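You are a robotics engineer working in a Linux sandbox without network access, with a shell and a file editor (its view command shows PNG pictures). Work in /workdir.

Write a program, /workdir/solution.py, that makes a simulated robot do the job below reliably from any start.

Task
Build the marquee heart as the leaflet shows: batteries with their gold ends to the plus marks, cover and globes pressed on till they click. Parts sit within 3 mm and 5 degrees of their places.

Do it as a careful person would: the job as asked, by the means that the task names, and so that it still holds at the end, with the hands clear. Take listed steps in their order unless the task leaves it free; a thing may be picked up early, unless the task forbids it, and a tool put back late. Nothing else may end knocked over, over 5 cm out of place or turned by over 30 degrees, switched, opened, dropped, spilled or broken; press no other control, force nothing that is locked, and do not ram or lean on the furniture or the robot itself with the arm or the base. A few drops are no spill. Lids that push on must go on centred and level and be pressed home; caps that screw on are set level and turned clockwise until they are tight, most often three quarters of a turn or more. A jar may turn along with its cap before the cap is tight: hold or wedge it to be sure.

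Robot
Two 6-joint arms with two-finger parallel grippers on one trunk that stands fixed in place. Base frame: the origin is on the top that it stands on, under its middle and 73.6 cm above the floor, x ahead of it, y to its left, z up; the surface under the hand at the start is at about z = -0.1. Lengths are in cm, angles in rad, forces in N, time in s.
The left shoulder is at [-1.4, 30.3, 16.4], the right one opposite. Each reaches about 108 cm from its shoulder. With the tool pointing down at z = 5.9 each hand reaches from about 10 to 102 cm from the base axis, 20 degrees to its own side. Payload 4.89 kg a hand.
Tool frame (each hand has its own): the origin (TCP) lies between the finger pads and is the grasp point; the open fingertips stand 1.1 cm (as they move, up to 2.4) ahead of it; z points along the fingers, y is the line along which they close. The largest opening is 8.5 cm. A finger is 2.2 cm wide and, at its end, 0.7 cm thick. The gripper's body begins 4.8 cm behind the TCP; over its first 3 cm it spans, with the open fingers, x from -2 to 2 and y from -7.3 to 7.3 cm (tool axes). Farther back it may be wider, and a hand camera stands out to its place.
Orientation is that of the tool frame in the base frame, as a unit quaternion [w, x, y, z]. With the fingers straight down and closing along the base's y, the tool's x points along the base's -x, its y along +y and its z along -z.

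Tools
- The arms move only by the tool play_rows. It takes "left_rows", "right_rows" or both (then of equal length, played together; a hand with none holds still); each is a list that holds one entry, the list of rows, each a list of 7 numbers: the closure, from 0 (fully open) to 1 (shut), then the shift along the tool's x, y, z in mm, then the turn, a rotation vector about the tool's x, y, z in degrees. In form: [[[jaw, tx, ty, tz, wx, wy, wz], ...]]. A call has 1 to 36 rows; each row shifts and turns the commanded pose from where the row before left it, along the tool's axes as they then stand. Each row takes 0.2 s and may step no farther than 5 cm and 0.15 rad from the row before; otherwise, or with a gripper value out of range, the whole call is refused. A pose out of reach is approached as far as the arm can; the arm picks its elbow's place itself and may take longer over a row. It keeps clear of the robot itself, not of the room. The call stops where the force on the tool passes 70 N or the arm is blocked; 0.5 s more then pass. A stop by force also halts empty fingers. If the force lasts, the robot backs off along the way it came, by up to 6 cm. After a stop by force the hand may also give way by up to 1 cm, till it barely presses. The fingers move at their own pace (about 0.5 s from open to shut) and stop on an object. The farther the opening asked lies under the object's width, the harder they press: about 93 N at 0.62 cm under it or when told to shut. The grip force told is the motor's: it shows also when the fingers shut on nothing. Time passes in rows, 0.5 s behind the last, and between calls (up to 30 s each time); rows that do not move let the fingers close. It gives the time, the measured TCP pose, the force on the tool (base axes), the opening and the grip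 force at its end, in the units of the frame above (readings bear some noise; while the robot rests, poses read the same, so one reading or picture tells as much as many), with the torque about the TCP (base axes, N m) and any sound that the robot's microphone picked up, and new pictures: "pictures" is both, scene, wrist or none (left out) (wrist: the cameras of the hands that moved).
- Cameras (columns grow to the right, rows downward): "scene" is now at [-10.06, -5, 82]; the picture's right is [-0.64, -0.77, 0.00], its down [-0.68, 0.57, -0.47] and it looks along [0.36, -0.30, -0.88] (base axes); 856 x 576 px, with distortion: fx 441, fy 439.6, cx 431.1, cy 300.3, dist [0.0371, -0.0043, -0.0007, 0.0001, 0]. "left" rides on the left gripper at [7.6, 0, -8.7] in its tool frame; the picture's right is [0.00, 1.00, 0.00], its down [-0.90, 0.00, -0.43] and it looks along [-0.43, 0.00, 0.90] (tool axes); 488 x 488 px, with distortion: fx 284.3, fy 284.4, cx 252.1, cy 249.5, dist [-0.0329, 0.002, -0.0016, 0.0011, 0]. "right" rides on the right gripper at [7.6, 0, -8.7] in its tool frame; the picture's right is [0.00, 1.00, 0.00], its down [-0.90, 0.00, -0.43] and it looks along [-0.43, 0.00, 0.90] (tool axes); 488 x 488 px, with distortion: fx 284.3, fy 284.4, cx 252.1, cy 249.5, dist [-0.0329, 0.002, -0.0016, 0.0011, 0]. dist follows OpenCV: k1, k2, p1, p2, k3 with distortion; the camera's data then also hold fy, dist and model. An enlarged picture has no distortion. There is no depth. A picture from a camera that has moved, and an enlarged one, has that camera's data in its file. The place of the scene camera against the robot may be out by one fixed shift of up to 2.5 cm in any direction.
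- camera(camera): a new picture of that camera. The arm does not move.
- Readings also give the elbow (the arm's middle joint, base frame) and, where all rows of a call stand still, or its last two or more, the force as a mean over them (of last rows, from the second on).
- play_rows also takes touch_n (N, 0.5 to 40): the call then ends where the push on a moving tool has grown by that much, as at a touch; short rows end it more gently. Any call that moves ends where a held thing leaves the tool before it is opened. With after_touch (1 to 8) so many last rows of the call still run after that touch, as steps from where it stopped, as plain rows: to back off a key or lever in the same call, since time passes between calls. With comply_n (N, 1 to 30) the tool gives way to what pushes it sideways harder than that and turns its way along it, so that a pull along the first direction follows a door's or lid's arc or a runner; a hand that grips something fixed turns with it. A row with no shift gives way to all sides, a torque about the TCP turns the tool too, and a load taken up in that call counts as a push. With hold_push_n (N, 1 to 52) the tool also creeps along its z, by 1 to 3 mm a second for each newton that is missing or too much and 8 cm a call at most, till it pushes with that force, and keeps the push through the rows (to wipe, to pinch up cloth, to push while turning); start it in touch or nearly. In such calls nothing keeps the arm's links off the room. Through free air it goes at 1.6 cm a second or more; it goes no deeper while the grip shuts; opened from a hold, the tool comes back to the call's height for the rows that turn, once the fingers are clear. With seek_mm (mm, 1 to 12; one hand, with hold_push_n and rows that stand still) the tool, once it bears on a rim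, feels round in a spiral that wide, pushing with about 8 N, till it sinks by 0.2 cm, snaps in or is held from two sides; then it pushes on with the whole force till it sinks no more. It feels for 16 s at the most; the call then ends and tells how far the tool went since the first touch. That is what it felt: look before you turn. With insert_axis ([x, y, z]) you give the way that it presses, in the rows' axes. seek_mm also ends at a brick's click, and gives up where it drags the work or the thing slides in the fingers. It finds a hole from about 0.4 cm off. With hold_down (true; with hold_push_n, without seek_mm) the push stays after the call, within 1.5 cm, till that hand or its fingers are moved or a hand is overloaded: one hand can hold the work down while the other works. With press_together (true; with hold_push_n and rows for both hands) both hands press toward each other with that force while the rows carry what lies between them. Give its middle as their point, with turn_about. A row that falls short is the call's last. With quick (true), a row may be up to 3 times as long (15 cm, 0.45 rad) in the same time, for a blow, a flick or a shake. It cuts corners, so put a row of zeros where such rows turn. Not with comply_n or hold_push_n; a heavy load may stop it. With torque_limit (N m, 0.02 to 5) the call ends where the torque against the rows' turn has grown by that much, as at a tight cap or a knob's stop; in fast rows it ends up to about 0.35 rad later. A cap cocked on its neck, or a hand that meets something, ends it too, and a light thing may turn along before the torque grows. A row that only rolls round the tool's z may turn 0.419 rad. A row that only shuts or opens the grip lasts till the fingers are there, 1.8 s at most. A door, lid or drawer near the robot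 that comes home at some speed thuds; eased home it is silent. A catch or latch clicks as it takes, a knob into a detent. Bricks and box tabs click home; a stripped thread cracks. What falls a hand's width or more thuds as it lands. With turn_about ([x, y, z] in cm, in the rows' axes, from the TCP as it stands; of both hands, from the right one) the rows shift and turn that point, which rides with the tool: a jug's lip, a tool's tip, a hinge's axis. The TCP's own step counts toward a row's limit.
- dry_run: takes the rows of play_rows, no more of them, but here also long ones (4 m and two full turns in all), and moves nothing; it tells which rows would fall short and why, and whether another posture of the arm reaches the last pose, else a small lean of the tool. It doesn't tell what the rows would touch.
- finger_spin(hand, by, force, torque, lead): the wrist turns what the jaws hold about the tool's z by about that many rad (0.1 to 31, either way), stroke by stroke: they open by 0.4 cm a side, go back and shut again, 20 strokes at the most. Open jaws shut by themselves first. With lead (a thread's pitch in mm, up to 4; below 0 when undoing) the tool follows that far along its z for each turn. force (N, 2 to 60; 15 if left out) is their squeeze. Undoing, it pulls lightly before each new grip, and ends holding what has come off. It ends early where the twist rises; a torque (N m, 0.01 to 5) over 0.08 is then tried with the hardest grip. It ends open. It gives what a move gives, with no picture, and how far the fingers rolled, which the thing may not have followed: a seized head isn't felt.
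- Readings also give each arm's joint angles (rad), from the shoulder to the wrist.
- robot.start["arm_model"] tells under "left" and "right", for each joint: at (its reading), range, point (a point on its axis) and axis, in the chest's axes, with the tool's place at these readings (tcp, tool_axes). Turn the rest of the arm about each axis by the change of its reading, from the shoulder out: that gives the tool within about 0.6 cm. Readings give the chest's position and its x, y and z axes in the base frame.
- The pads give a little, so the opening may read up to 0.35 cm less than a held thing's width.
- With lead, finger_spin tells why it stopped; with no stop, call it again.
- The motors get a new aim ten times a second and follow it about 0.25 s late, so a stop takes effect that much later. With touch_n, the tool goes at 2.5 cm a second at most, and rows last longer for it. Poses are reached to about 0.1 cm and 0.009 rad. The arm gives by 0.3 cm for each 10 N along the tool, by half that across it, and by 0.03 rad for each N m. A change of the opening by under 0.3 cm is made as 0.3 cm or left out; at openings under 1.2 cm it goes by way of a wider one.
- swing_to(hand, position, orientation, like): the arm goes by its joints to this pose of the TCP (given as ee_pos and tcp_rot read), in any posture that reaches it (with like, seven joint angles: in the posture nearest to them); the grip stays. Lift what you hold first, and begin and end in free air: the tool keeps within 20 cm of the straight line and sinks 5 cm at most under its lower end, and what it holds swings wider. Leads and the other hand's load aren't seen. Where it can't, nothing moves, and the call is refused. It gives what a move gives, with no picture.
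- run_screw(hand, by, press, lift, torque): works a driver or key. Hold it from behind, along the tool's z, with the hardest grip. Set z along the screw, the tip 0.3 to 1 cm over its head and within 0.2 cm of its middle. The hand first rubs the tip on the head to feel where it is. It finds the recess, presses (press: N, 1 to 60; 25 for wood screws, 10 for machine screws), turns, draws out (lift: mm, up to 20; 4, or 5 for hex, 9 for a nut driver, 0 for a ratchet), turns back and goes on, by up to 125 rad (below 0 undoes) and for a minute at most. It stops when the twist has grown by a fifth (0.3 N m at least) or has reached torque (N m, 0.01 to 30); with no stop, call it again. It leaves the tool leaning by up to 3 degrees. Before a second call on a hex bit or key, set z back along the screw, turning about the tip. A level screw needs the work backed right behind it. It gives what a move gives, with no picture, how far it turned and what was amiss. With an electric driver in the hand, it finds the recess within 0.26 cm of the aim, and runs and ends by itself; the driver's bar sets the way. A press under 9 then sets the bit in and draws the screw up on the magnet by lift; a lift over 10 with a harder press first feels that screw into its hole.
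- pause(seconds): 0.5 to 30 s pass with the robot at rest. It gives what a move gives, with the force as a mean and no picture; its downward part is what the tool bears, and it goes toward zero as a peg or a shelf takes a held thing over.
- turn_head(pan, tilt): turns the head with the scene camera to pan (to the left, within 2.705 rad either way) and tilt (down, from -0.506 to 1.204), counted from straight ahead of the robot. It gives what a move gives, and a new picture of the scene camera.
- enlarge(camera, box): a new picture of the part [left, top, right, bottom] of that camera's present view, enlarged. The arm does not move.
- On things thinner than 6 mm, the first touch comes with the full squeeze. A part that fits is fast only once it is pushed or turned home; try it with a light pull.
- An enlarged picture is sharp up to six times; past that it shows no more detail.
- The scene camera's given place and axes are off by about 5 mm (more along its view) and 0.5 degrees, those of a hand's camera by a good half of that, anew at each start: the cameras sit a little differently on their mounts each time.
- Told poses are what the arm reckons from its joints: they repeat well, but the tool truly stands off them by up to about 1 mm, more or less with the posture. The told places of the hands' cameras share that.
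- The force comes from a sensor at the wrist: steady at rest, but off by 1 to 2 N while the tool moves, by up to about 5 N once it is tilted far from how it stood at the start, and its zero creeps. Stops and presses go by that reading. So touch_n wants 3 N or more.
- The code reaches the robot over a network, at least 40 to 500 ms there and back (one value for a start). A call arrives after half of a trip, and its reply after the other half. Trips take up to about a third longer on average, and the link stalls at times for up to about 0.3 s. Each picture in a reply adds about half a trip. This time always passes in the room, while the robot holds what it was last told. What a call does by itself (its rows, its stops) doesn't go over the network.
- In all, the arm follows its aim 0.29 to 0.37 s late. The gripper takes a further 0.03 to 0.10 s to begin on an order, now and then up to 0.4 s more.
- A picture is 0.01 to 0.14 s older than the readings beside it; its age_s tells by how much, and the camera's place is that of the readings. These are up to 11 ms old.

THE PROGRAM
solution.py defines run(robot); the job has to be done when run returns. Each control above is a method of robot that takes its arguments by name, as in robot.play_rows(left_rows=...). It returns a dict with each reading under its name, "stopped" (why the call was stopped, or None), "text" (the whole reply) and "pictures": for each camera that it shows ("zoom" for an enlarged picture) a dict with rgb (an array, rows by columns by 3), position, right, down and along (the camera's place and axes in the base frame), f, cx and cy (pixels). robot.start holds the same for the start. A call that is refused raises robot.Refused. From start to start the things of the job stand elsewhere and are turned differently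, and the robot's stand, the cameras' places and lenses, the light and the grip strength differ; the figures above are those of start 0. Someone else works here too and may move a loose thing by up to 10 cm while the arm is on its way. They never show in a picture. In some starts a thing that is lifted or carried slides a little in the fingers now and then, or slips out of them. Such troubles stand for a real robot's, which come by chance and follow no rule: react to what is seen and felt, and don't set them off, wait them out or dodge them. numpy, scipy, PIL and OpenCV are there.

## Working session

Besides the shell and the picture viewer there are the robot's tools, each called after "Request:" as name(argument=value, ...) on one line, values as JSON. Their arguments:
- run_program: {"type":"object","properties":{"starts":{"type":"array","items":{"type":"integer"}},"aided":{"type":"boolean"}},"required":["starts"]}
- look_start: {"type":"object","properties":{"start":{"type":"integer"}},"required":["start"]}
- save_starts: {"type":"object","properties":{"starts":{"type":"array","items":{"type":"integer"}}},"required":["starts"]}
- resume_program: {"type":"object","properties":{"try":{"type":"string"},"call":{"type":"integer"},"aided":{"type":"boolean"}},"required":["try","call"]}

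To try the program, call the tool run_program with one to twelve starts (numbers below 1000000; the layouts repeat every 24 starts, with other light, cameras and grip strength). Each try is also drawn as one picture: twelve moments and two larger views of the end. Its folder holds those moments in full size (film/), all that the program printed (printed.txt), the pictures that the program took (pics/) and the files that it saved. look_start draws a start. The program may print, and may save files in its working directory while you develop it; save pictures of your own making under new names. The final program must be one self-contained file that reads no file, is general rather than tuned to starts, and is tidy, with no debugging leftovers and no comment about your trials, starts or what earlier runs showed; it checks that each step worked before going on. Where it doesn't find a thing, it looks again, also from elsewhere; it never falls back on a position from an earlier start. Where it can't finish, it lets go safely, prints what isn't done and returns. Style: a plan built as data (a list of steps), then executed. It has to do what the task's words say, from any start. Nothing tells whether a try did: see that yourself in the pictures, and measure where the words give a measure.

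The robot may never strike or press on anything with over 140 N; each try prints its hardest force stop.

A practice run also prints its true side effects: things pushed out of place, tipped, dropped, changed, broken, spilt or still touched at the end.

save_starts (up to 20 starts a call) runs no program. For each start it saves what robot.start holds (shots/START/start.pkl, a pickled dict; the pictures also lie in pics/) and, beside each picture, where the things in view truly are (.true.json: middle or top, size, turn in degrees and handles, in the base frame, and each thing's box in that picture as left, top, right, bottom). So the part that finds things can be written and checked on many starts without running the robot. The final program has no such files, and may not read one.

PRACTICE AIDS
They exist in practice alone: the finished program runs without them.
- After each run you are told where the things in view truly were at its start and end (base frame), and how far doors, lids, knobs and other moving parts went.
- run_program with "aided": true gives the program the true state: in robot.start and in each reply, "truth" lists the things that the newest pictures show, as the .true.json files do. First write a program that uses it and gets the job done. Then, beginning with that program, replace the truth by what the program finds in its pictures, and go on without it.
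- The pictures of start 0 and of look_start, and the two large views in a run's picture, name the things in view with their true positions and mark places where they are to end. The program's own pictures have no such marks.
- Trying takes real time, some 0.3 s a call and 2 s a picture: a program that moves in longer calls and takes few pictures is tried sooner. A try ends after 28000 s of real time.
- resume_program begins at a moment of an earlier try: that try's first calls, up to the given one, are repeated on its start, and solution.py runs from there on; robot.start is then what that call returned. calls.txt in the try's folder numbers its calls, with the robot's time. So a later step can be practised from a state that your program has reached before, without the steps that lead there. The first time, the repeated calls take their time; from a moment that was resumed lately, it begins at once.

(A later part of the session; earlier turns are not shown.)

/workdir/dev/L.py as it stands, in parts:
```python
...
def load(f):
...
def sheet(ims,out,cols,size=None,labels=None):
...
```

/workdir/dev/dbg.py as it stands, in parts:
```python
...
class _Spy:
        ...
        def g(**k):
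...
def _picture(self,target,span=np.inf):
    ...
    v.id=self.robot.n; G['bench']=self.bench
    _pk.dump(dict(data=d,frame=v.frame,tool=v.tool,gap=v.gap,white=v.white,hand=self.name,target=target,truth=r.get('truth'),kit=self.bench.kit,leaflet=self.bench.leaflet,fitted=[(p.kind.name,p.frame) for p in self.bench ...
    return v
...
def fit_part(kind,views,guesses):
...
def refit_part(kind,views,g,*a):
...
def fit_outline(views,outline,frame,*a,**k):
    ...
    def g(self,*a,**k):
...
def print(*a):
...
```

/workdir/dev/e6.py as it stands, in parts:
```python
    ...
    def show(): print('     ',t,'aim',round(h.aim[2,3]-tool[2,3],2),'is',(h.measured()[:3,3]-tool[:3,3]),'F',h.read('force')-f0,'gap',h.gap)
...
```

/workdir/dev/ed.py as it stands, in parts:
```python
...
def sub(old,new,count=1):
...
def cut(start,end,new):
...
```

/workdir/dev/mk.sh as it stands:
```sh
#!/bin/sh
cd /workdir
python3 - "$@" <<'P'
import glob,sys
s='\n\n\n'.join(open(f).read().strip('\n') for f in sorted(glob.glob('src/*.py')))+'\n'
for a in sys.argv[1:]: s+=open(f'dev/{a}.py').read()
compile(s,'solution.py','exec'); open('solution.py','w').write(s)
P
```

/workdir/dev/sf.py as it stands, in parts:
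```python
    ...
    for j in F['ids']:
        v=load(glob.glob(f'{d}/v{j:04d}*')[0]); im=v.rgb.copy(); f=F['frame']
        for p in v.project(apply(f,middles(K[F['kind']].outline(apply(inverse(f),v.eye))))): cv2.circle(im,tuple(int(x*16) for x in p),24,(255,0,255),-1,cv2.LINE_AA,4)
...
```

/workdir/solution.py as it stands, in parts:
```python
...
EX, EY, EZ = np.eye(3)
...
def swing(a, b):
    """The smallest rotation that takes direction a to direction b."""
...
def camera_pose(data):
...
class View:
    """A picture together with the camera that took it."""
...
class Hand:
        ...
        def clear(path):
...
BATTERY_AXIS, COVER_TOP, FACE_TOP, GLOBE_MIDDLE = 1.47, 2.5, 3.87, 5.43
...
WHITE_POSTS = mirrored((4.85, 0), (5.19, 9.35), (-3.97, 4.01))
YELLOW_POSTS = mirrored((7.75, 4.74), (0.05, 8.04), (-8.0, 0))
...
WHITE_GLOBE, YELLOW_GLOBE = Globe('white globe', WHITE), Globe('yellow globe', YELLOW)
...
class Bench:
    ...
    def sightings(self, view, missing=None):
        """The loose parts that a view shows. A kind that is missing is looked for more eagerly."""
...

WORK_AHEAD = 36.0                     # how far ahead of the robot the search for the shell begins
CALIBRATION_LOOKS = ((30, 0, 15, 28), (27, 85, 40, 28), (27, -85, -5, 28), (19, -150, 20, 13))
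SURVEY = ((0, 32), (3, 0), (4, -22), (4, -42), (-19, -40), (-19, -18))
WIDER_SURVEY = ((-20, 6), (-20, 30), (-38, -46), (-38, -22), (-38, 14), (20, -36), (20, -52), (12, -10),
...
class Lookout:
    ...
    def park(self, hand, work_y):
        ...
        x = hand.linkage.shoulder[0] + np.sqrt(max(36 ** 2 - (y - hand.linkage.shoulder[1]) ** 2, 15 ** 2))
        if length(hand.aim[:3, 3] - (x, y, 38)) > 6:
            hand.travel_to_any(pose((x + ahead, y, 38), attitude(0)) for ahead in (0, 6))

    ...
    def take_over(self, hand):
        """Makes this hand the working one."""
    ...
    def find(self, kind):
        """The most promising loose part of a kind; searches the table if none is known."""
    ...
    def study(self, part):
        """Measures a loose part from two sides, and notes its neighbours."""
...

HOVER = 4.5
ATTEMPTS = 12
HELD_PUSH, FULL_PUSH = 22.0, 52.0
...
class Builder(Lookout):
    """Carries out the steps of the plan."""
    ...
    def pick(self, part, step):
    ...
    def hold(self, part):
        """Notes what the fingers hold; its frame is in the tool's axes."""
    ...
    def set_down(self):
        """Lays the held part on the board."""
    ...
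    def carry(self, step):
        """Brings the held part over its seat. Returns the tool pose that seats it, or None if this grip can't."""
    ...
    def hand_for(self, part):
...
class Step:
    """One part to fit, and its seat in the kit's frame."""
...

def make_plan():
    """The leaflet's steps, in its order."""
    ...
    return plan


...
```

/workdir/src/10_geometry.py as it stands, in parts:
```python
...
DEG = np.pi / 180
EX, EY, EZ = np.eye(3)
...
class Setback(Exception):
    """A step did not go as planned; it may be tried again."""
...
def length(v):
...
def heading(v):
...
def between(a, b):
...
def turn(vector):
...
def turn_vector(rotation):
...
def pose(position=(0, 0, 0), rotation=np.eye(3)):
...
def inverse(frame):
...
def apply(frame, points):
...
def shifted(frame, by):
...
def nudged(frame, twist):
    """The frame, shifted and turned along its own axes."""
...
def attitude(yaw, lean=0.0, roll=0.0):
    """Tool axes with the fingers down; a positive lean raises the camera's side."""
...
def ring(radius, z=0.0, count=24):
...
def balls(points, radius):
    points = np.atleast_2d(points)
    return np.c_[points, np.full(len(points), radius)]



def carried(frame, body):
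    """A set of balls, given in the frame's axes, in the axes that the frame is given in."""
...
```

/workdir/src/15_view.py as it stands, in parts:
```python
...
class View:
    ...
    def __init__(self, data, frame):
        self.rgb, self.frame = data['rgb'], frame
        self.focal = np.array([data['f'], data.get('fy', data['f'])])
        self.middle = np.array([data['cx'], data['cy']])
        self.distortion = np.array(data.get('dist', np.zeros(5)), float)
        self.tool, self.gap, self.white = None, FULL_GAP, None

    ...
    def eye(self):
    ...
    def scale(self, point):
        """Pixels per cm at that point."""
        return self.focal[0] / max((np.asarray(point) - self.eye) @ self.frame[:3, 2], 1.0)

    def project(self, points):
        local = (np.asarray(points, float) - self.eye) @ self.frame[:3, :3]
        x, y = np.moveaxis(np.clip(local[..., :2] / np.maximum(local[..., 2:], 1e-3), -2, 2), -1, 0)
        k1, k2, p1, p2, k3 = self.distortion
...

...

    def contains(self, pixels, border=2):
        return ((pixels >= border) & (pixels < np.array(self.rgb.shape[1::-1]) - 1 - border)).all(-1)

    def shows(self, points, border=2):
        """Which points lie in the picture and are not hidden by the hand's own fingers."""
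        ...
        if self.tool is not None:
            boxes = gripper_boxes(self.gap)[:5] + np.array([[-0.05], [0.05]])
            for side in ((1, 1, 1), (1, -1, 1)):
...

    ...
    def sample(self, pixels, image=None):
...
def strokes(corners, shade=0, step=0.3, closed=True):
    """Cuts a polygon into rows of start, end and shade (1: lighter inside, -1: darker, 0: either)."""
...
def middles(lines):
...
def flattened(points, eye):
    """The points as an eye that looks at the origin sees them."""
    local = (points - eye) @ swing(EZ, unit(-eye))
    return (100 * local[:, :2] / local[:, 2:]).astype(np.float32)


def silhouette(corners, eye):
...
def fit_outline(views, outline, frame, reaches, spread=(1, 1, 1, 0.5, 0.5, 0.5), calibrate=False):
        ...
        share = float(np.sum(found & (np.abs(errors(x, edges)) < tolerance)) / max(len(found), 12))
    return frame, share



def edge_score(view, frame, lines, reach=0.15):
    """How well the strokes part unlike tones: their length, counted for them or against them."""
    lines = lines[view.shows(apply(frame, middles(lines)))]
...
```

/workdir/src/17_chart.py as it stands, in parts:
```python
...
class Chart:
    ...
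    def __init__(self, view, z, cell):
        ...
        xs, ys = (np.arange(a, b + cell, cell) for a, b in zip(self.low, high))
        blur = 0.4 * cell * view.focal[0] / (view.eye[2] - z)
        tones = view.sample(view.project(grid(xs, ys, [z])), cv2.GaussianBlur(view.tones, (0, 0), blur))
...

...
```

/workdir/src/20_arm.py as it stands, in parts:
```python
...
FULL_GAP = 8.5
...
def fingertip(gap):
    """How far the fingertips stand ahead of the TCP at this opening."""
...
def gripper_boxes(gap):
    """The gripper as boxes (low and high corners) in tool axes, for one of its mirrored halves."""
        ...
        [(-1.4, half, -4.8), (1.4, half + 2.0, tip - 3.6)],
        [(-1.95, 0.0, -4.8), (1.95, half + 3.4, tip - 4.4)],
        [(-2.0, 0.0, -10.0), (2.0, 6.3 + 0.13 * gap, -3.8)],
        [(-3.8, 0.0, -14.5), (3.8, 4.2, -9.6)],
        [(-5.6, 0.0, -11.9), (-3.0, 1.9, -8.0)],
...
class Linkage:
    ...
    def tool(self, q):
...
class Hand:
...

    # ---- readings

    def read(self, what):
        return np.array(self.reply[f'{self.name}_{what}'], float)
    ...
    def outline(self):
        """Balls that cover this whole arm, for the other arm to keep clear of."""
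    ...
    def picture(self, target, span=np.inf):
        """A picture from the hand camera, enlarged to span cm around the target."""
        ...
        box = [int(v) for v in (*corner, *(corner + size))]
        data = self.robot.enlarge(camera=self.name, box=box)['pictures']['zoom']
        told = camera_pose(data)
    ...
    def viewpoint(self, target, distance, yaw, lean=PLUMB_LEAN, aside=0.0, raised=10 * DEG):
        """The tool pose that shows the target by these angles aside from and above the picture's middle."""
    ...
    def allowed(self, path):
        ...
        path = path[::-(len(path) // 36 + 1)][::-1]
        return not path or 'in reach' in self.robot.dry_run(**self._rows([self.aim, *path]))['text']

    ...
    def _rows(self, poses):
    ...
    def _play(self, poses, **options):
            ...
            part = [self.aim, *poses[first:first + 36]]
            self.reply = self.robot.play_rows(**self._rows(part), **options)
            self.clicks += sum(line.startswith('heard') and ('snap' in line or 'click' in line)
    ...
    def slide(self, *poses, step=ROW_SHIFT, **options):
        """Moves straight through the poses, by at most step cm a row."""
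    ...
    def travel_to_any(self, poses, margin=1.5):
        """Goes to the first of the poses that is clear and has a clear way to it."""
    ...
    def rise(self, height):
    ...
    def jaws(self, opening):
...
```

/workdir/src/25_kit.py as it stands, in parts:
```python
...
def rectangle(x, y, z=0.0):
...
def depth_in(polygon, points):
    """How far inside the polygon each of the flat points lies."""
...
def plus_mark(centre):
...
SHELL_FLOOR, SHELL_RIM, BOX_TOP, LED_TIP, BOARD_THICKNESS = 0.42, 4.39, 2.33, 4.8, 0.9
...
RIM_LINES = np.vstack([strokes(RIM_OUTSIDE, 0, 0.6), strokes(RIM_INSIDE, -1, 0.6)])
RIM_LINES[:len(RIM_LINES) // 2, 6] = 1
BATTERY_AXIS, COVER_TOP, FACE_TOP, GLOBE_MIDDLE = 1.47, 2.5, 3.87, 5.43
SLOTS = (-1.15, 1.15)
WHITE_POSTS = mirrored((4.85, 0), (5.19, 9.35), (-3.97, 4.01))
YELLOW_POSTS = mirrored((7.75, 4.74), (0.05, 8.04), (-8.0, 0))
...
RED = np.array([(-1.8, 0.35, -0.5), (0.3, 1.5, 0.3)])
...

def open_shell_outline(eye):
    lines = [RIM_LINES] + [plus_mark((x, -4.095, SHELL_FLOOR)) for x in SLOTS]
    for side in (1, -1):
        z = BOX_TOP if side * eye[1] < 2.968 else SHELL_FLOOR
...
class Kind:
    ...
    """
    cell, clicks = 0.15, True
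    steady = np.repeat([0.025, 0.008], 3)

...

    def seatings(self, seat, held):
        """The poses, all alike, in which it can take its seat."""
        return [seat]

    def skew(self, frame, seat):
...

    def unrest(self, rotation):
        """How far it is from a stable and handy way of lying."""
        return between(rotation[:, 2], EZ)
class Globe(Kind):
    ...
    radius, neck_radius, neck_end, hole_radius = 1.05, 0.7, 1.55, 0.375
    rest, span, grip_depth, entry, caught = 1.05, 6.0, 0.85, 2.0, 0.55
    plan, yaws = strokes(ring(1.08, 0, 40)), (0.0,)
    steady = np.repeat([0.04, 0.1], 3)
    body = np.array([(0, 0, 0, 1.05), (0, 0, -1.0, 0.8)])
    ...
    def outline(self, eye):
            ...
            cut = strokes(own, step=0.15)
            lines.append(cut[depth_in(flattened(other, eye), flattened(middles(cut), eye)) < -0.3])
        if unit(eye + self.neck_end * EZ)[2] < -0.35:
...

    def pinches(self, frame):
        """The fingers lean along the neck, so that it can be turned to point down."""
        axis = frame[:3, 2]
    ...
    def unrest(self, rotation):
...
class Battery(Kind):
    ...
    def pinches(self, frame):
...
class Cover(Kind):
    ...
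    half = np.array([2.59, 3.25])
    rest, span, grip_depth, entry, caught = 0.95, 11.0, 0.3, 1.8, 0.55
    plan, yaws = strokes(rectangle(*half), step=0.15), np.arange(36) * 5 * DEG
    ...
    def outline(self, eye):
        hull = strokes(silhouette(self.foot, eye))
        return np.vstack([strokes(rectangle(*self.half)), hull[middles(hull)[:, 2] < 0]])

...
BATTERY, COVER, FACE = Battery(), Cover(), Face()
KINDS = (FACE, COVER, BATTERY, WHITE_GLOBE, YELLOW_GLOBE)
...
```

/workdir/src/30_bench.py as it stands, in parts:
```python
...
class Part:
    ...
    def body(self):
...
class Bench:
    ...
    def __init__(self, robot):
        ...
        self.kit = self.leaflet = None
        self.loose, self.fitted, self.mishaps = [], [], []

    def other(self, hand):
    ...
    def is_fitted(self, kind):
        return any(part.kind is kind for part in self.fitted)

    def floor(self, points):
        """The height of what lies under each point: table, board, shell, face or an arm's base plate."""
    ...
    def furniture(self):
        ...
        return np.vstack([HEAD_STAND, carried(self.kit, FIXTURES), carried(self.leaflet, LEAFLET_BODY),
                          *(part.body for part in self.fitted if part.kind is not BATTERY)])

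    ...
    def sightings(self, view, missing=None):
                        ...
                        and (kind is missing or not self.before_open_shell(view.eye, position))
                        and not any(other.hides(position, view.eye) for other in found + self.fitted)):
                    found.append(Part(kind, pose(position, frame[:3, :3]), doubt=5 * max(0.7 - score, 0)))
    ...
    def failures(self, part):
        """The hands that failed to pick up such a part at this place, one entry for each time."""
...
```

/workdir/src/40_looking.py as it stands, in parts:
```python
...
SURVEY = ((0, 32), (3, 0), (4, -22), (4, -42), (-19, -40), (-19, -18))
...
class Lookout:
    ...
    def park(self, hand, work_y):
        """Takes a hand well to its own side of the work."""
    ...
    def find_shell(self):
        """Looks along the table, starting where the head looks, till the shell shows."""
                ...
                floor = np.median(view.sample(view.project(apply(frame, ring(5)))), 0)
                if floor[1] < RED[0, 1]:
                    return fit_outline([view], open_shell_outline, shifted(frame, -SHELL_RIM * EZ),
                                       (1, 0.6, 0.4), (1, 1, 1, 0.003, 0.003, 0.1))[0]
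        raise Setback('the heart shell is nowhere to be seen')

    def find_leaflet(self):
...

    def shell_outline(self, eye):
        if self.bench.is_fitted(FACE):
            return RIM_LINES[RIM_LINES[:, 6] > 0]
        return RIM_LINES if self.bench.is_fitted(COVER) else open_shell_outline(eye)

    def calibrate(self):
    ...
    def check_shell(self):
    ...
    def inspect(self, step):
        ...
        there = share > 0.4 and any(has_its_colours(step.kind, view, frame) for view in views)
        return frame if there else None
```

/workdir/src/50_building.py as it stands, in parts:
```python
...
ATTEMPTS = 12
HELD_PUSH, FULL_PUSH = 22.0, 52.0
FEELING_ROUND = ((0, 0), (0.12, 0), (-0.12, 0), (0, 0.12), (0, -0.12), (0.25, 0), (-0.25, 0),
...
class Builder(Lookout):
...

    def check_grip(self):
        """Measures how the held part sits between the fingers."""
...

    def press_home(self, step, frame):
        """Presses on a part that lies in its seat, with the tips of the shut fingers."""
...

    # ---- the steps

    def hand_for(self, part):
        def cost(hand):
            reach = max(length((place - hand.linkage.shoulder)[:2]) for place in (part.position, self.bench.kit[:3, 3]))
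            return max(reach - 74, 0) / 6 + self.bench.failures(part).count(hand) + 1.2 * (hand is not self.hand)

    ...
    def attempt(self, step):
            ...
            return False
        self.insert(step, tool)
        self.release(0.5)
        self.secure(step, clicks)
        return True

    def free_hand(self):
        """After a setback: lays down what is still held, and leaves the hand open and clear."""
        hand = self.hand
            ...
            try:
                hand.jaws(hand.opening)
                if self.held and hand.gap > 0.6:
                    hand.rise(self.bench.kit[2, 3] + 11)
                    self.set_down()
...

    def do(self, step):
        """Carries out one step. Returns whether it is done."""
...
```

View /workdir/pics/a.png

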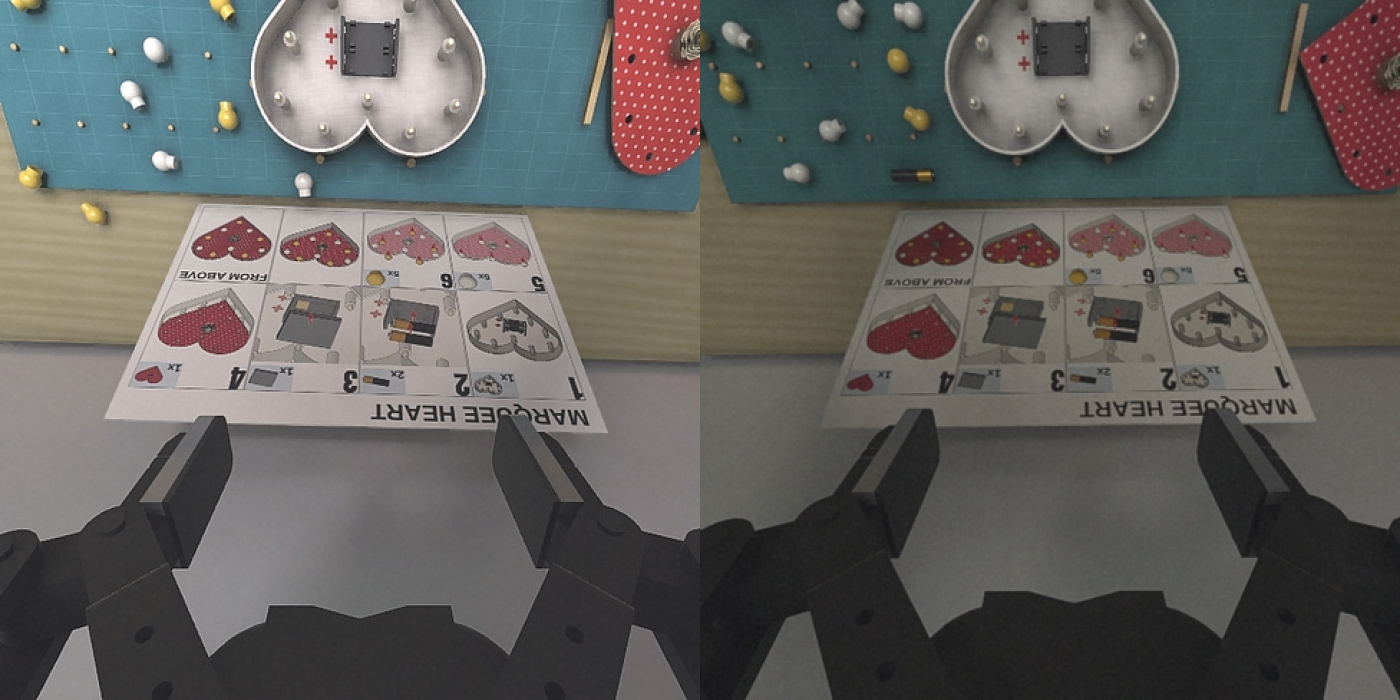

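```bash
cd /workdir; cat > dev/t.py <<'E'
from ed import *
# gripper shape
sub("""        [(-1.95, 0.0, -4.8), (1.95, half + 3.4, tip - 4.4)],
        [(-2.0, 0.0, -10.0), (2.0, 6.3 + 0.13 * gap, -3.8)],
""","""        [(-1.95, max(half - 0.6, 0), -4.8), (1.95, half + 3.4, tip - 4.4)],
        [(-2.0, 3.0, -10.0), (2.0, 6.3 + 0.13 * gap, -3.8)],
        [(-2.0, 0.0, -10.0), (2.0, 3.0, -4.8)],
""")
sub("gripper_boxes(self.gap)[:5]","gripper_boxes(self.gap)[:6]")
# no distortion
sub("""        self.focal = np.array([data['f'], data.get('fy', data['f'])])
        self.middle = np.array([data['cx'], data['cy']])
        self.distortion = np.array(data.get('dist', np.zeros(5)), float)
""","""        self.focal, self.middle = data['f'], np.array([data['cx'], data['cy']])
""")
sub("return self.focal[0] / max(","return self.focal / max(")
sub("view.focal[0]","view.focal")
cut("        x, y = np.moveaxis(np.clip(local[..., :2]","    def contains(",'''        return np.clip(local[..., :2] / np.maximum(local[..., 2:], 1e-3), -2, 2) * self.focal + self.middle

    def on_level(self, pixels, z):
        """The points at this height that the pixels show."""
        rays = (np.asarray(pixels) - self.middle) / self.focal @ self.frame[:3, :2].T + self.frame[:3, 2]
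        return self.eye + rays * (z - self.eye[2]) / np.minimum(rays[..., 2:], -1e-3)

''')
sub('''    """How well the strokes part unlike tones: their length, counted for them or against them."""''','''    """How well the strokes part unlike tones, from 0 to 1."""''')
sub("    return frame, share\n\n\n\ndef edge_score","    return frame, share\n\n\ndef edge_score")
sub("radius)]\n\n\n\ndef carried","radius)]\n\n\ndef carried")
# kit
sub("1.47, 2.5, 3.87, 5.43","1.46, 2.65, 3.86, 5.43")
sub("rest, span, grip_depth, entry, caught = 0.95, 11.0, 0.3, 1.8, 0.55","rest, span, grip_depth, entry, caught = 0.95, 11.0, 0.3, 1.8, 0.38\n    symmetry = 2")
cut("        hull = strokes(silhouette(self.foot, eye))\n","    def pinches(self, frame):\n        for side, k, along",'''        hull, top = silhouette(self.foot, eye), strokes(rectangle(*self.half))
        return np.vstack([strokes(hull), top[depth_in(flattened(hull, eye), flattened(middles(top), eye)) > 0.25]])

''')
sub("return (100 * local[:, :2] / local[:, 2:]).astype(np.float32)","return (length(eye) * local[:, :2] / local[:, 2:]).astype(np.float32)")
sub('''"""The points as an eye that looks at the origin sees them."""''','''"""The points as an eye that looks at the origin sees them, to the scale of things at the origin."""''')
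sub("flattened(middles(cut), eye)) < -0.3])","flattened(middles(cut), eye)) < -0.05])")
sub('''
    def seatings(self, seat, held):
        return [seat, nudged(seat, (0, 0, 0, 0, 0, np.pi))]
''','')
sub('''    def seatings(self, seat, held):
        return [nudged(seat, (0, 0, 0, 0, 0, k * 15 * DEG)) for k in range(24)]

''','')
sub("    rest, span, grip_depth, entry, caught = 1.05, 6.0, 0.85, 2.0, 0.55\n","    rest, span, grip_depth, entry, caught = 1.05, 6.0, 0.85, 2.0, 0.5\n    symmetry = 24\n")
sub("    cell, clicks = 0.15, True\n","    cell, clicks, symmetry = 0.15, True, 1\n")
cut('''    def seatings(self, seat, held):
        """The poses, all alike''','''    def unrest(self, rotation):
        """How far it is''','''    def seatings(self, seat, held=None):
        """The poses, all alike, in which it can take its seat when it is held so."""
        return [seat @ pose(rotation=turn(k * 2 * np.pi / self.symmetry * EZ)) for k in range(self.symmetry)]

    def skew(self, frame, seat):
        return min(length(turn_vector(frame[:3, :3].T @ alike[:3, :3])) for alike in self.seatings(seat))

''')
# refusals
sub('''    # ---- readings

''','''    def ask(self, control, **arguments):
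        try:
            return getattr(self.robot, control)(**arguments)
        except self.robot.Refused as refusal:
            raise Setback(f'{control} was refused: {refusal}') from refusal

    # ---- readings

''')
sub("self.robot.enlarge(camera=self.name, box=box)","self.ask('enlarge', camera=self.name, box=box)")
sub("self.robot.dry_run(**self._rows([self.aim, *path]))","self.ask('dry_run', **self._rows([self.aim, *path]))")
sub("self.robot.play_rows(**self._rows(part), **options)","self.ask('play_rows', **self._rows(part), **options)")
# building
sub("HELD_PUSH, FULL_PUSH = 22.0, 52.0","HELD_PUSH, FULL_PUSH = 26.0, 56.0")
cut("    def press_home(self, step, frame):","    # ---- the steps",'''    def press_home(self, step, position):
        """Presses on a part that lies in its seat, with the tips of the shut fingers."""
        hand, kind, seat = self.hand, step.kind, self.bench.kit @ step.seat
        top = (kind.body[:, 2] + kind.body[:, 3]).max() + fingertip(0)
        hand.jaws(0)
        over = [pose(position + (top + 3.5) * EZ, attitude(heading(seat[:3, 0]) + k * np.pi / 2)) for k in range(4)]
        if hand.travel_to_any(sorted(over, key=lambda tool: between(tool[:3, 0], hand.aim[:3, 0])), 0.3):
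            hand.slide(shifted(hand.aim, -2 * EZ), touch_n=6)
            rest_force, clicks = hand.read('force')[2], hand.clicks
            hand.slide(shifted(hand.aim, -2.5 * EZ), step=0.2, touch_n=6)
            self.press(seat[2, 3] + top, rest_force, FULL_PUSH, clicks if kind.clicks else None)
            hand.slide(shifted(hand.aim, 6 * EZ))
        hand.jaws(FULL_GAP)

    def secure(self, step, clicks):
        """Checks that the part has clicked into its seat, and presses it home if it has not."""
        bench, kind = self.bench, step.kind
        for presses_left in (2, 1, 0):
            frame = self.inspect(step)
            seat = bench.kit @ step.seat
            position = (seat if frame is None else frame)[:3, 3]
            sits, clicked = self.sits(step, frame), kind.clicks and self.hand.clicks > clicks
            if sits and (clicked or not kind.clicks) or (sits or clicked) and not presses_left:
                bench.fitted[step] = Part(kind, seat, measured=True)
                return
            if not clicked:
                if not presses_left or length((position - seat[:3, 3])[:2]) > 0.4:
                    break
                self.press_home(step, position)
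        bench.loose.append(Part(kind, seat if frame is None else frame, doubt=-1))
        raise Setback(f'the {kind.name} has not taken its seat')

''')
sub("max(reach - 74, 0) / 6 + self.bench.failures(part).count(hand) + 1.2 * (hand is not self.hand)","max(reach - 62, 0) / 8 + self.bench.failures(part).count(hand) + 1.2 * (hand is not self.hand)")
sub('''        self.insert(step, tool)
        self.release(0.5)
''','''        try:
            self.insert(step, tool)
        except Setback:
            if self.hand.clicks == clicks and self.still_holds():
                raise
        self.release(0.5)
''')
sub('''    def check_grip(self):''','''    def still_holds(self):
        self.hand.jaws(self.hand.opening)
        return self.held is not None and self.hand.gap > 0.6

    def check_grip(self):''')
sub('''                hand.jaws(hand.opening)
                if self.held and hand.gap > 0.6:
''','''                if self.still_holds():
''')
sub("self.loose, self.fitted, self.mishaps = [], [], []","self.loose, self.fitted, self.mishaps = [], {}, []")
sub("for part in self.fitted)","for part in self.fitted.values())")
sub("for part in self.fitted if part.kind","for part in self.fitted.values() if part.kind")
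sub("for other in found + self.fitted))","for other in (*found, *self.fitted.values())))")
E
python3 dev/t.py; sed -i 's/for p in self.bench.fitted\]/for p in self.bench.fitted.values()]/' dev/dbg.py
cat > dev/refit.py <<'E'
# re-run saved fits with the present source: refit.py RUNGLOB KIND [who]
from L import *
K={k.name:k for k in KINDS}
for d in sorted(glob.glob('runs/'+sys.argv[1].replace('_','_start')+'*')):
  for fn in sorted(glob.glob(d+'/f0*'+(sys.argv[3] if len(sys.argv)>3 else '')+'*.pkl')):
    F=pickle.load(open(fn,'rb'))
    if sys.argv[2] not in F['kind']: continue
    k=K[F['kind']]; vs=[load(glob.glob(f'{d}/v{j:04d}*')[0]) for j in F['ids']]; g=F['guesses'][0]
    if 'study' in fn: f,s=fit_part(k,vs,F['guesses'])
    else: f,s=refit_part(k,vs,g,k.seated_outline if 'inspect' in fn else None)
    ax=0 if k is BATTERY else 2
    print(fn[5:-4],f"{F['share']:.2f}->{s:.2f}",'vs old',f[:3,3]-F['frame'][:3,3],f"{between(f[:3,ax],F['frame'][:3,ax])/DEG:.1f}",'vs guess',f[:3,3]-g[:3,3],f"{between(f[:3,ax],g[:3,ax])/DEG:.1f}")
E
python3 dev/refit.py 013 cover
```

```text
013_start0/f0123_study 0.82->0.73 vs old [ 0.01 -0.02 -0.  ] 0.6 vs guess [-0.06 -0.04 -0.11] 0.2
013_start0/f0128_pick 0.99->0.99 vs old [ 0. -0.  0.] 0.0 vs guess [ 0.01 -0.03  0.  ] 0.1
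013_start0/f0133_check_grip 1.00->1.00 vs old [-0.   -0.   -0.01] 0.4 vs guess [-0.01 -0.03 -0.03] 0.2
013_start0/f0136_check_grip 0.90->0.95 vs old [-0.    0.   -0.01] 0.4 vs guess [ 0.   -0.   -0.01] 0.5
013_start0/f0149_inspect 0.94->0.93 vs old [-0.02  0.   -0.  ] 1.2 vs guess [0.01 0.02 0.19] 0.3
013_start0/f0171_inspect 0.93->0.85 vs old [-0.03 -0.01 -0.08] 0.7 vs guess [-0.    0.01  0.05] 0.1
013_start3/f0119_study 0.99->0.97 vs old [ 0. -0. -0.] 0.0 vs guess [0.12 0.07 0.5 ] 9.0
013_start3/f0124_pick 0.77->0.89 vs old [-0.  0.  0.] 0.0 vs guess [ 0.04 -0.01  0.01] 0.2
013_start3/f0129_check_grip 0.88->0.95 vs old [-0.01 -0.01 -0.01] 0.0 vs guess [-0.02 -0.02 -0.01] 0.2
013_start3/f0131_check_grip 0.90->0.77 vs old [-0.02  0.01 -0.28] 6.9 vs guess [-0.02  0.    0.  ] 0.2
013_start3/f0179_study 0.94->0.92 vs old [-0.   -0.01 -0.  ] 0.4 vs guess [ 0.02 -0.01 -0.05] 0.3
013_start3/f0184_pick 1.00->0.99 vs old [ 0.  0. -0.] 0.0 vs guess [-0.03 -0.01 -0.01] 0.2
013_start3/f0189_check_grip 0.98->0.95 vs old [ 0. -0. -0.] 0.1 vs guess [-0.02 -0.07 -0.03] 0.2
013_start3/f0191_check_grip 0.98->0.98 vs old [-0.   -0.   -0.01] 0.2 vs guess [-0.01 -0.   -0.01] 0.1
013_start3/f0203_inspect 0.85->0.89 vs old [-0.02  0.01 -0.01] 1.0 vs guess [0.   0.02 0.15] 0.1
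```

```bash
cd /workdir; grep -A12 "== the cover" runs/013_start0/log.txt | tail -8 | cut -c1-200; grep -A3 "PRESS HOME" runs/013_start0/log.txt | tail -4| cut -c1-200; cat > dev/t2.py <<'E'
from L import *
ims=[]
for d,i in (('runs/013_start3',131),('runs/013_start3',129),('runs/013_start0',171),('runs/013_start0',123)):
    F=pickle.load(open(glob.glob(f'{d}/f{i:04d}*')[0],'rb')); vs=[load(glob.glob(f'{d}/v{j:04d}*')[0]) for j in F['ids']]
    f,s=(fit_part(COVER,vs,F['guesses']) if i==123 else refit_part(COVER,vs,F['guesses'][0]))
    for v in vs:
        im=v.rgb.copy(); P=apply(f,middles(COVER.outline(apply(inverse(f),v.eye))))
        for p in v.project(P[v.shows(P)]): cv2.circle(im,tuple(int(x*16) for x in p),24,(255,0,255),-1,cv2.LINE_AA,4)
        ims.append(im)
sheet(ims,'a',3,420)
E
python3 dev/t2.py
```

```text
  136 check_grip cover 0.90 at [ 0.02 -0.01  1.11] moved [-0. -0.  0.] 0.1deg tilt 0
  137 insert yaw -2 lean 0 roll -0 gap 6.51
    touch True [0.  0.  0.3]
    press 0.30 0.29/6N 0.28/12N 0.28/18N 0.27/28N 0.29/4N
  150 follow_shell shell 0.80 [ 32.11 -46.92   0.76] moved [-0.04 -0.05 -0.  ] [ 0.   -0.    0.06]
  149 inspect cover 0.94 at [0.03 0.02 2.69] moved [0.03 0.02 0.19] 1.1deg tilt 1
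  153 PRESS HOME
   [call 164 play_rows] ['heard: snap']
  153 PRESS HOME
   [call 164 play_rows] ['heard: snap']
    press 0.38 0.36/6N 0.34/12N 0.33/18N 0.31/24N 0.30/30N 0.29/36N 0.18/41N 0.17/49N 0.17/54N 0.26/4N
  172 follow_shell shell 0.79 [ 32.17 -46.94   0.76] moved [ 0.06 -0.02 -0.  ] [ 0.   -0.    0.03]
```

View /workdir/pics/a.png

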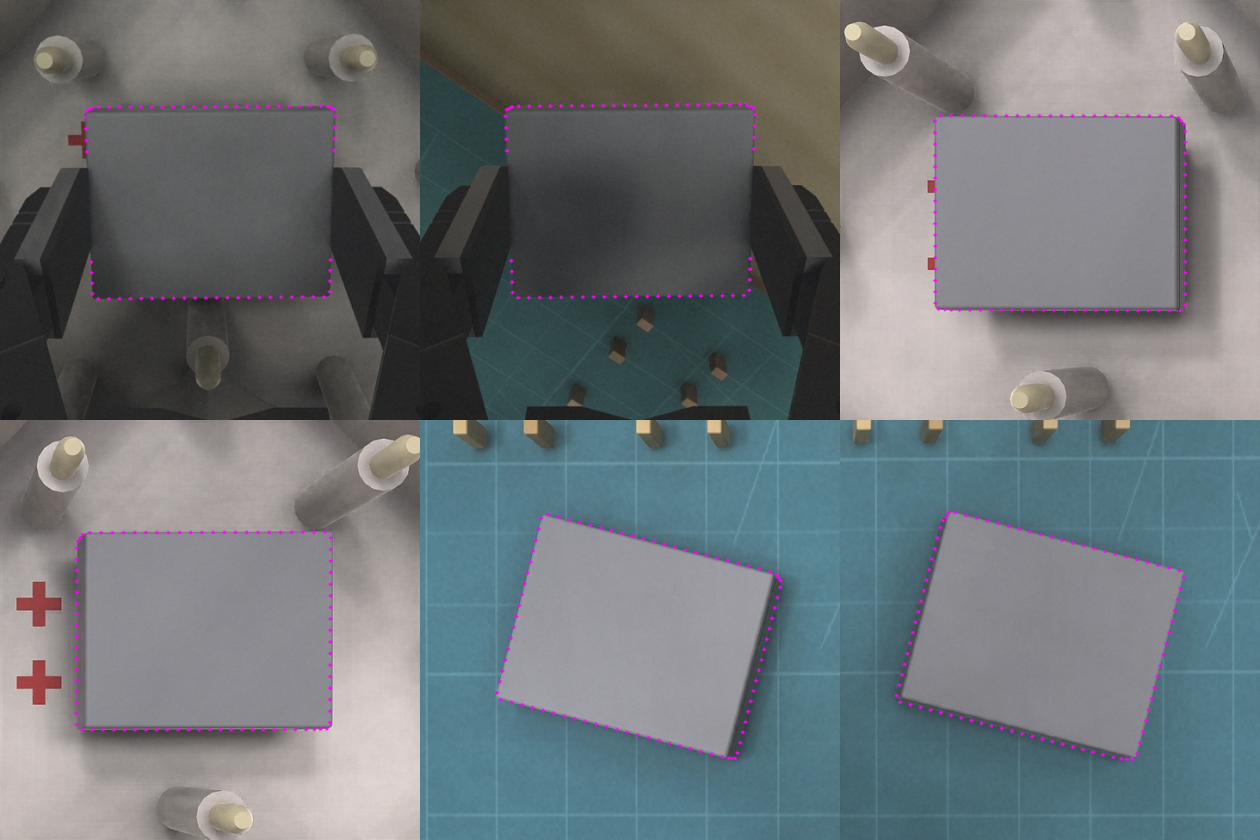

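```bash
cd /workdir; cat > dev/t.py <<'E'
from ed import *
sub("SLOTS = (-1.15, 1.15)\n","SLOTS, PLUS_ASIDE = (-1.15, 1.15), 4.095\n")
sub('''def open_shell_outline(eye):
    lines = [RIM_LINES] + [plus_mark((x, -4.095, SHELL_FLOOR)) for x in SLOTS]
''','''def open_shell_outline(eye, plus_marks=()):
    lines = [RIM_LINES] + [plus_mark(centre) for centre in plus_marks]
''')
sub("self.loose, self.fitted, self.mishaps = [], {}, []","self.plus_marks, self.loose, self.fitted, self.mishaps = [], [], {}, []")
sub("else open_shell_outline(eye)","else open_shell_outline(eye, self.bench.plus_marks)")
sub('''                    return fit_outline([view], open_shell_outline, shifted(frame, -SHELL_RIM * EZ),
                                       (1, 0.6, 0.4), (1, 1, 1, 0.003, 0.003, 0.1))[0]
''','''                    return fit_outline([view], self.shell_outline, shifted(frame, -SHELL_RIM * EZ),
                                       (1, 0.6, 0.4), (1, 1, 1, 0.003, 0.003, 0.1))[0]
''')
sub("                if floor[1] < RED[0, 1]:\n","                if (floor[1] > RED[0, 1]) == self.bench.is_fitted(FACE):\n")
sub('''    def shell_outline(self, eye):''','''    def find_plus_marks(self):
        """Sees at which end of each battery slot its red plus mark lies."""
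        bench, centre = self.bench, apply(self.bench.kit, (0, 0, SHELL_RIM + 2))
        if not self.hand.travel_to_any(self.hand.viewpoint(centre, 28, yaw * DEG) for yaw in (0, 45, -45, 90, -90)):
            raise Setback('the plus marks cannot be looked at')
        view = self.hand.picture(centre, 16)

        def redness(place):
            return view.sample(view.project(apply(bench.kit, place + ring(0.4))))[:, 1].max()

        bench.plus_marks = [max(np.array([(x, PLUS_ASIDE, SHELL_FLOOR), (x, -PLUS_ASIDE, SHELL_FLOOR)]), key=redness)
                            for x in SLOTS]

    def shell_outline(self, eye):''')
sub('''        return frame if there else None
''','''        return frame if there else None

    def sits(self, step, frame):
        seat = self.bench.kit @ step.seat
        return (frame is not None and length(frame[:3, 3] - seat[:3, 3]) < 0.24
                and step.kind.skew(frame, seat) < 4 * DEG)

    def review(self):
        """Looks over the finished heart, and strikes off each step whose part has left its seat."""
        bench, views = self.bench, self.check_shell()
        for step in [step for step in bench.fitted if step.kind not in (BATTERY, COVER)]:
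            frame, share = refit_part(step.kind, views, bench.kit @ step.seat, step.kind.seated_outline)
            if not (share > 0.4 and self.sits(step, frame) or self.sits(step, self.inspect(step))):
                del bench.fitted[step]
''')
cut("    def do(self, step):","\0" and None,'''    def persist(self, name, action, *arguments):
        """Repeats an action till it reports success. Returns whether it did."""
        for _ in range(ATTEMPTS):
            try:
                if action(*arguments):
                    return True
            except Setback as trouble:
                print(f'{name}: {trouble}')
                self.free_hand()
        return False

    def do(self, step):
        return step in self.bench.fitted or self.persist(step.name, self.attempt, step)

    def prepare(self):
        """Finds the shell, the leaflet's stand, the plus marks and the loose parts."""
        for hand in self.bench.hands:
            hand.rise(PARKING_HEIGHT)
        self.bench.kit = None
        self.bench.kit = self.find_shell()
        self.find_leaflet()
        self.park(self.bench.other(self.hand), self.bench.kit[1, 3])
        self.find_plus_marks()
        self.calibrate()
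        self.survey(SURVEY)
        return True
''')
E
python3 dev/t.py; sed -n '/# ---- the steps/,$p' src/50_building.py
```

```text
    # ---- the steps

    def hand_for(self, part):
        def cost(hand):
            reach = max(length((place - hand.linkage.shoulder)[:2]) for place in (part.position, self.bench.kit[:3, 3]))
            return max(reach - 62, 0) / 8 + self.bench.failures(part).count(hand) + 1.2 * (hand is not self.hand)

        return min(self.bench.hands, key=cost)

    def attempt(self, step):
        """Fetches a part for the step and fits it. Returns False if it had to be laid down for a better grip."""
        part = self.find(step.kind)
        try:
            self.take_over(self.hand_for(part))
            self.study(part)
            self.pick(part, step)
        except Setback:
            self.bench.mishaps.append((self.hand, part.kind, part.position))
            raise
        tool, clicks = self.carry(step), self.hand.clicks
        if tool is None:
            self.set_down()
            return False
        try:
            self.insert(step, tool)
        except Setback:
            if self.hand.clicks == clicks and self.still_holds():
                raise
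        self.release(0.5)
        self.secure(step, clicks)
        return True

    def free_hand(self):
        """After a setback: lays down what is still held, and leaves the hand open and clear."""
        hand = self.hand
        for _ in range(3):
            try:
                if self.still_holds():
                    hand.rise(self.bench.kit[2, 3] + 11)
                    self.set_down()
                elif self.held:
                    below = at_height([hand.aim[:3, 3]], self.bench.floor(hand.aim[:3, 3])[0] + 1)[0]
                    self.bench.loose.append(Part(self.held.kind, pose(below), doubt=-1))
                    self.hold(None)
                elif hand.opening == 0:
                    hand.jaws(hand.gap + 0.6)
                hand.rise(self.bench.kit[2, 3] + 11)
                hand.jaws(FULL_GAP)
                return
            except Setback as trouble:
                print(f'while freeing the hand: {trouble}')

    def persist(self, name, action, *arguments):
        """Repeats an action till it reports success. Returns whether it did."""
        for _ in range(ATTEMPTS):
            try:
                if action(*arguments):
                    return True
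            except Setback as trouble:
                print(f'{name}: {trouble}')
                self.free_hand()
        return False

    def do(self, step):
        return step in self.bench.fitted or self.persist(step.name, self.attempt, step)

    def prepare(self):
        """Finds the shell, the leaflet's stand, the plus marks and the loose parts."""
        for hand in self.bench.hands:
            hand.rise(PARKING_HEIGHT)
        self.bench.kit = None
        self.bench.kit = self.find_shell()
        self.find_leaflet()
        self.park(self.bench.other(self.hand), self.bench.kit[1, 3])
        self.find_plus_marks()
        self.calibrate()
        self.survey(SURVEY)
        return True
```

```bash
cd /workdir; cat > dev/t.py <<'E'
from ed import *
sub("WORK_AHEAD = 36.0                     # how far ahead of the robot the search for the shell begins\n","WORK_AHEAD = 36.0                     # how far ahead of the robot the search for the shell begins\nPARKING_HEIGHT = 38.0\n")
sub('''        if length(hand.aim[:3, 3] - (x, y, 38)) > 6:
            hand.travel_to_any(pose((x + ahead, y, 38), attitude(0)) for ahead in (0, 6))''','''        if length(hand.aim[:3, 3] - (x, y, PARKING_HEIGHT)) > 6:
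            hand.travel_to_any(pose((x + ahead, y, PARKING_HEIGHT), attitude(0)) for ahead in (0, 6))''')
sub('''"""Looks over the finished heart, and strikes off each step whose part has left its seat."""''','''"""Looks over the finished heart, and strikes off each globe that has left its seat."""''')
sub("if step.kind not in (BATTERY, COVER)]","if isinstance(step.kind, Globe)]")
sub("                del bench.fitted[step]\n","                del bench.fitted[step]\n        return True\n")
cut("    def attempt(self, step):","        tool, clicks = self.carry(step)",'''    def fetch(self, step):
        part = self.find(step.kind)
        try:
            self.take_over(self.hand_for(part))
            self.study(part)
            self.pick(part, step)
        except Setback:
            self.bench.mishaps.append((self.hand, part.kind, part.position))
            raise

    def attempt(self, step):
        """Fetches a part for the step and fits it. Returns False if it had to be laid down for a better grip."""
        if self.held is None:
            self.fetch(step)
''')
cut("    def free_hand(self):","    def persist(",'''    def free_hand(self):
        """After a setback: lays down what is still held, and leaves the hand open and clear."""
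        hand = self.hand
        below = np.append(hand.aim[:2, 3], self.bench.floor(hand.aim[:3, 3]))
        if self.still_holds():
            hand.rise(below[2] + SAFE_HEIGHT)
            self.set_down()
            return
        if self.held:
            self.bench.loose.append(Part(self.held.kind, pose(below + self.held.kind.rest * EZ), doubt=-1))
            self.hold(None)
        elif hand.opening == 0:
            hand.jaws(hand.gap + 0.6)
        hand.rise(below[2] + SAFE_HEIGHT)
        hand.jaws(FULL_GAP)

''')
sub('''                print(f'{name}: {trouble}')
                self.free_hand()
''','''                print(f'{name}: {trouble}')
                self.recover()
''')
sub("    def persist(",'''    def recover(self):
        for _ in range(3):
            try:
                return self.free_hand()
            except Setback as trouble:
                print(f'freeing the hand: {trouble}')

    def persist(''')
sub("HOVER = 4.5\n","HOVER, SAFE_HEIGHT = 4.5, 11.0\n")
sub('''        self.survey(SURVEY)
        return True
''','''        self.survey(SURVEY)
        return True

    def withdraw(self):
        """Takes the working hand away, empty. What found no free spot is lowered where it is."""
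        bench, hand = self.bench, self.hand
        if self.held:
            hand.slide(shifted(hand.aim, (bench.floor(hand.aim[:3, 3]) - hand.aim[2, 3]) * EZ), touch_n=5)
            self.release(1.0)
        if bench.kit is not None:
            self.park(hand, bench.kit[1, 3])
        return True
''')
cut("def make_plan():",None,'''def make_plan(plus_marks):
    """The leaflet's steps, in its order."""
    plan = []
    for n, (x, y, _) in enumerate(plus_marks, 1):
        to_plus = np.sign(y) * EY
        plan.append(Step(f'battery {n}', BATTERY, pose((x, 0, BATTERY_AXIS) - 0.05 * to_plus, swing(EX, to_plus))))
    plan += [Step('the cover', COVER, pose(COVER_TOP * EZ)), Step('the face', FACE, pose(FACE_TOP * EZ))]
    for kind, posts in ((WHITE_GLOBE, WHITE_POSTS), (YELLOW_GLOBE, YELLOW_POSTS)):
        plan += [Step(f'{kind.name} {n}', kind, pose((x, y, GLOBE_MIDDLE))) for n, (x, y) in enumerate(posts, 1)]
    return plan


def execute(builder, plan):
    """Takes the steps in their order, and again those that a last look finds undone. Returns what is left."""
    for _ in range(3):
        if all(step in builder.bench.fitted for step in plan) or not all(builder.do(step) for step in plan):
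            break
        builder.persist('the last look', builder.review)
    return [step.name for step in plan if step not in builder.bench.fitted]


def run(robot):
    builder = Builder(robot)
    left = ['batteries', 'cover', 'face', 'globes']
    if builder.persist('looking round', builder.prepare):
        left = execute(builder, make_plan(builder.bench.plus_marks))
    builder.persist('withdrawing', builder.withdraw)
    print('Not done: ' + ', '.join(left) if left else 'The marquee heart is built.')
''')
E
python3 dev/t.py; dev/mk.sh dbg; python3 -m pyflakes solution.py 2>/dev/null | head; cat > dev/t2.py <<'E'
from L import *
from types import SimpleNamespace as NS
st=pickle.load(open('shots/0/start.pkl','rb'))
B=Builder(NS(start=st,Refused=KeyError)); b=B.bench
for f in sorted(glob.glob('runs/013_start0/v*survey*'))[:6]:
    v=load(f); b.kit=v.d['kit']; b.leaflet=v.d['leaflet']; print([(p.kind.name[0],apply(inverse(b.kit),p.position).round(1).tolist()) for p in b.sightings(v)])
print([(s.name,s.seat[:3,3].tolist(),s.seat[:3,0].round(2).tolist()) for s in make_plan([np.array([x,-4,0]) for x in SLOTS])[:3]])
sc=st['pictures']['scene']; print(View(sc,camera_pose(sc)).on_level((sc['cx'],sc['cy']),0))
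E
python3 dev/t2.py
```

```text
[('f', [-1.6, 33.2, 1.0])]
[('b', [-7.6, -17.2, 0.7]), ('w', [0.9, -23.2, 1.1]), ('w', [13.0, -7.5, 1.1]), ('y', [-3.3, -15.2, 1.1])]
[('c', [-7.9, -27.2, 1.0]), ('b', [-7.5, -16.7, 0.7]), ('w', [1.0, -22.6, 1.1]), ('w', [4.7, -26.3, 1.1]), ('w', [11.4, -24.2, 1.1]), ('w', [13.3, -7.4, 1.1]), ('w', [2.6, -45.3, 0.2]), ('y', [6.6, -15.8, 1.1]), ('y', [-3.6, -15.5, 1.1]), ('y', [14.1, -40.3, 1.1]), ('y', [-3.4, -34.9, 1.1]), ('y', [17.9, -34.3, 0.2])]
[('c', [-8.7, -27.1, 1.0]), ('b', [-7.5, -16.3, 0.7]), ('w', [1.0, -22.2, 1.1]), ('w', [11.4, -24.2, 1.1]), ('w', [4.7, -26.2, 1.1]), ('w', [2.6, -45.4, 0.2]), ('y', [17.9, -34.1, 0.2]), ('y', [-3.3, -35.1, 1.1]), ('y', [13.8, -40.2, 1.1]), ('y', [-3.6, -15.2, 1.1])]
[('c', [-8.8, -27.1, 0.9]), ('b', [-25.8, -29.7, -0.2]), ('w', [2.6, -45.2, 0.2]), ('y', [-3.4, -34.7, 1.1])]
[('c', [-8.8, -27.1, 0.9]), ('b', [-25.7, -29.8, -0.2]), ('b', [-7.4, -16.7, 0.7]), ('w', [1.5, -22.6, 1.1]), ('w', [4.8, -26.4, 1.1]), ('y', [7.1, -15.7, 1.1]), ('y', [-3.3, -34.9, 1.1]), ('y', [-3.5, -15.6, 1.1])]
[('battery 1', [-1.15, 0.05, 1.46], [0.0, -1.0, 0.0]), ('battery 2', [1.15, 0.05, 1.46], [0.0, -1.0, 0.0]), ('the cover', [0.0, 0.0, 2.65], [1.0, 0.0, 0.0])]
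[ 23.22 -33.01  -0.  ]
```

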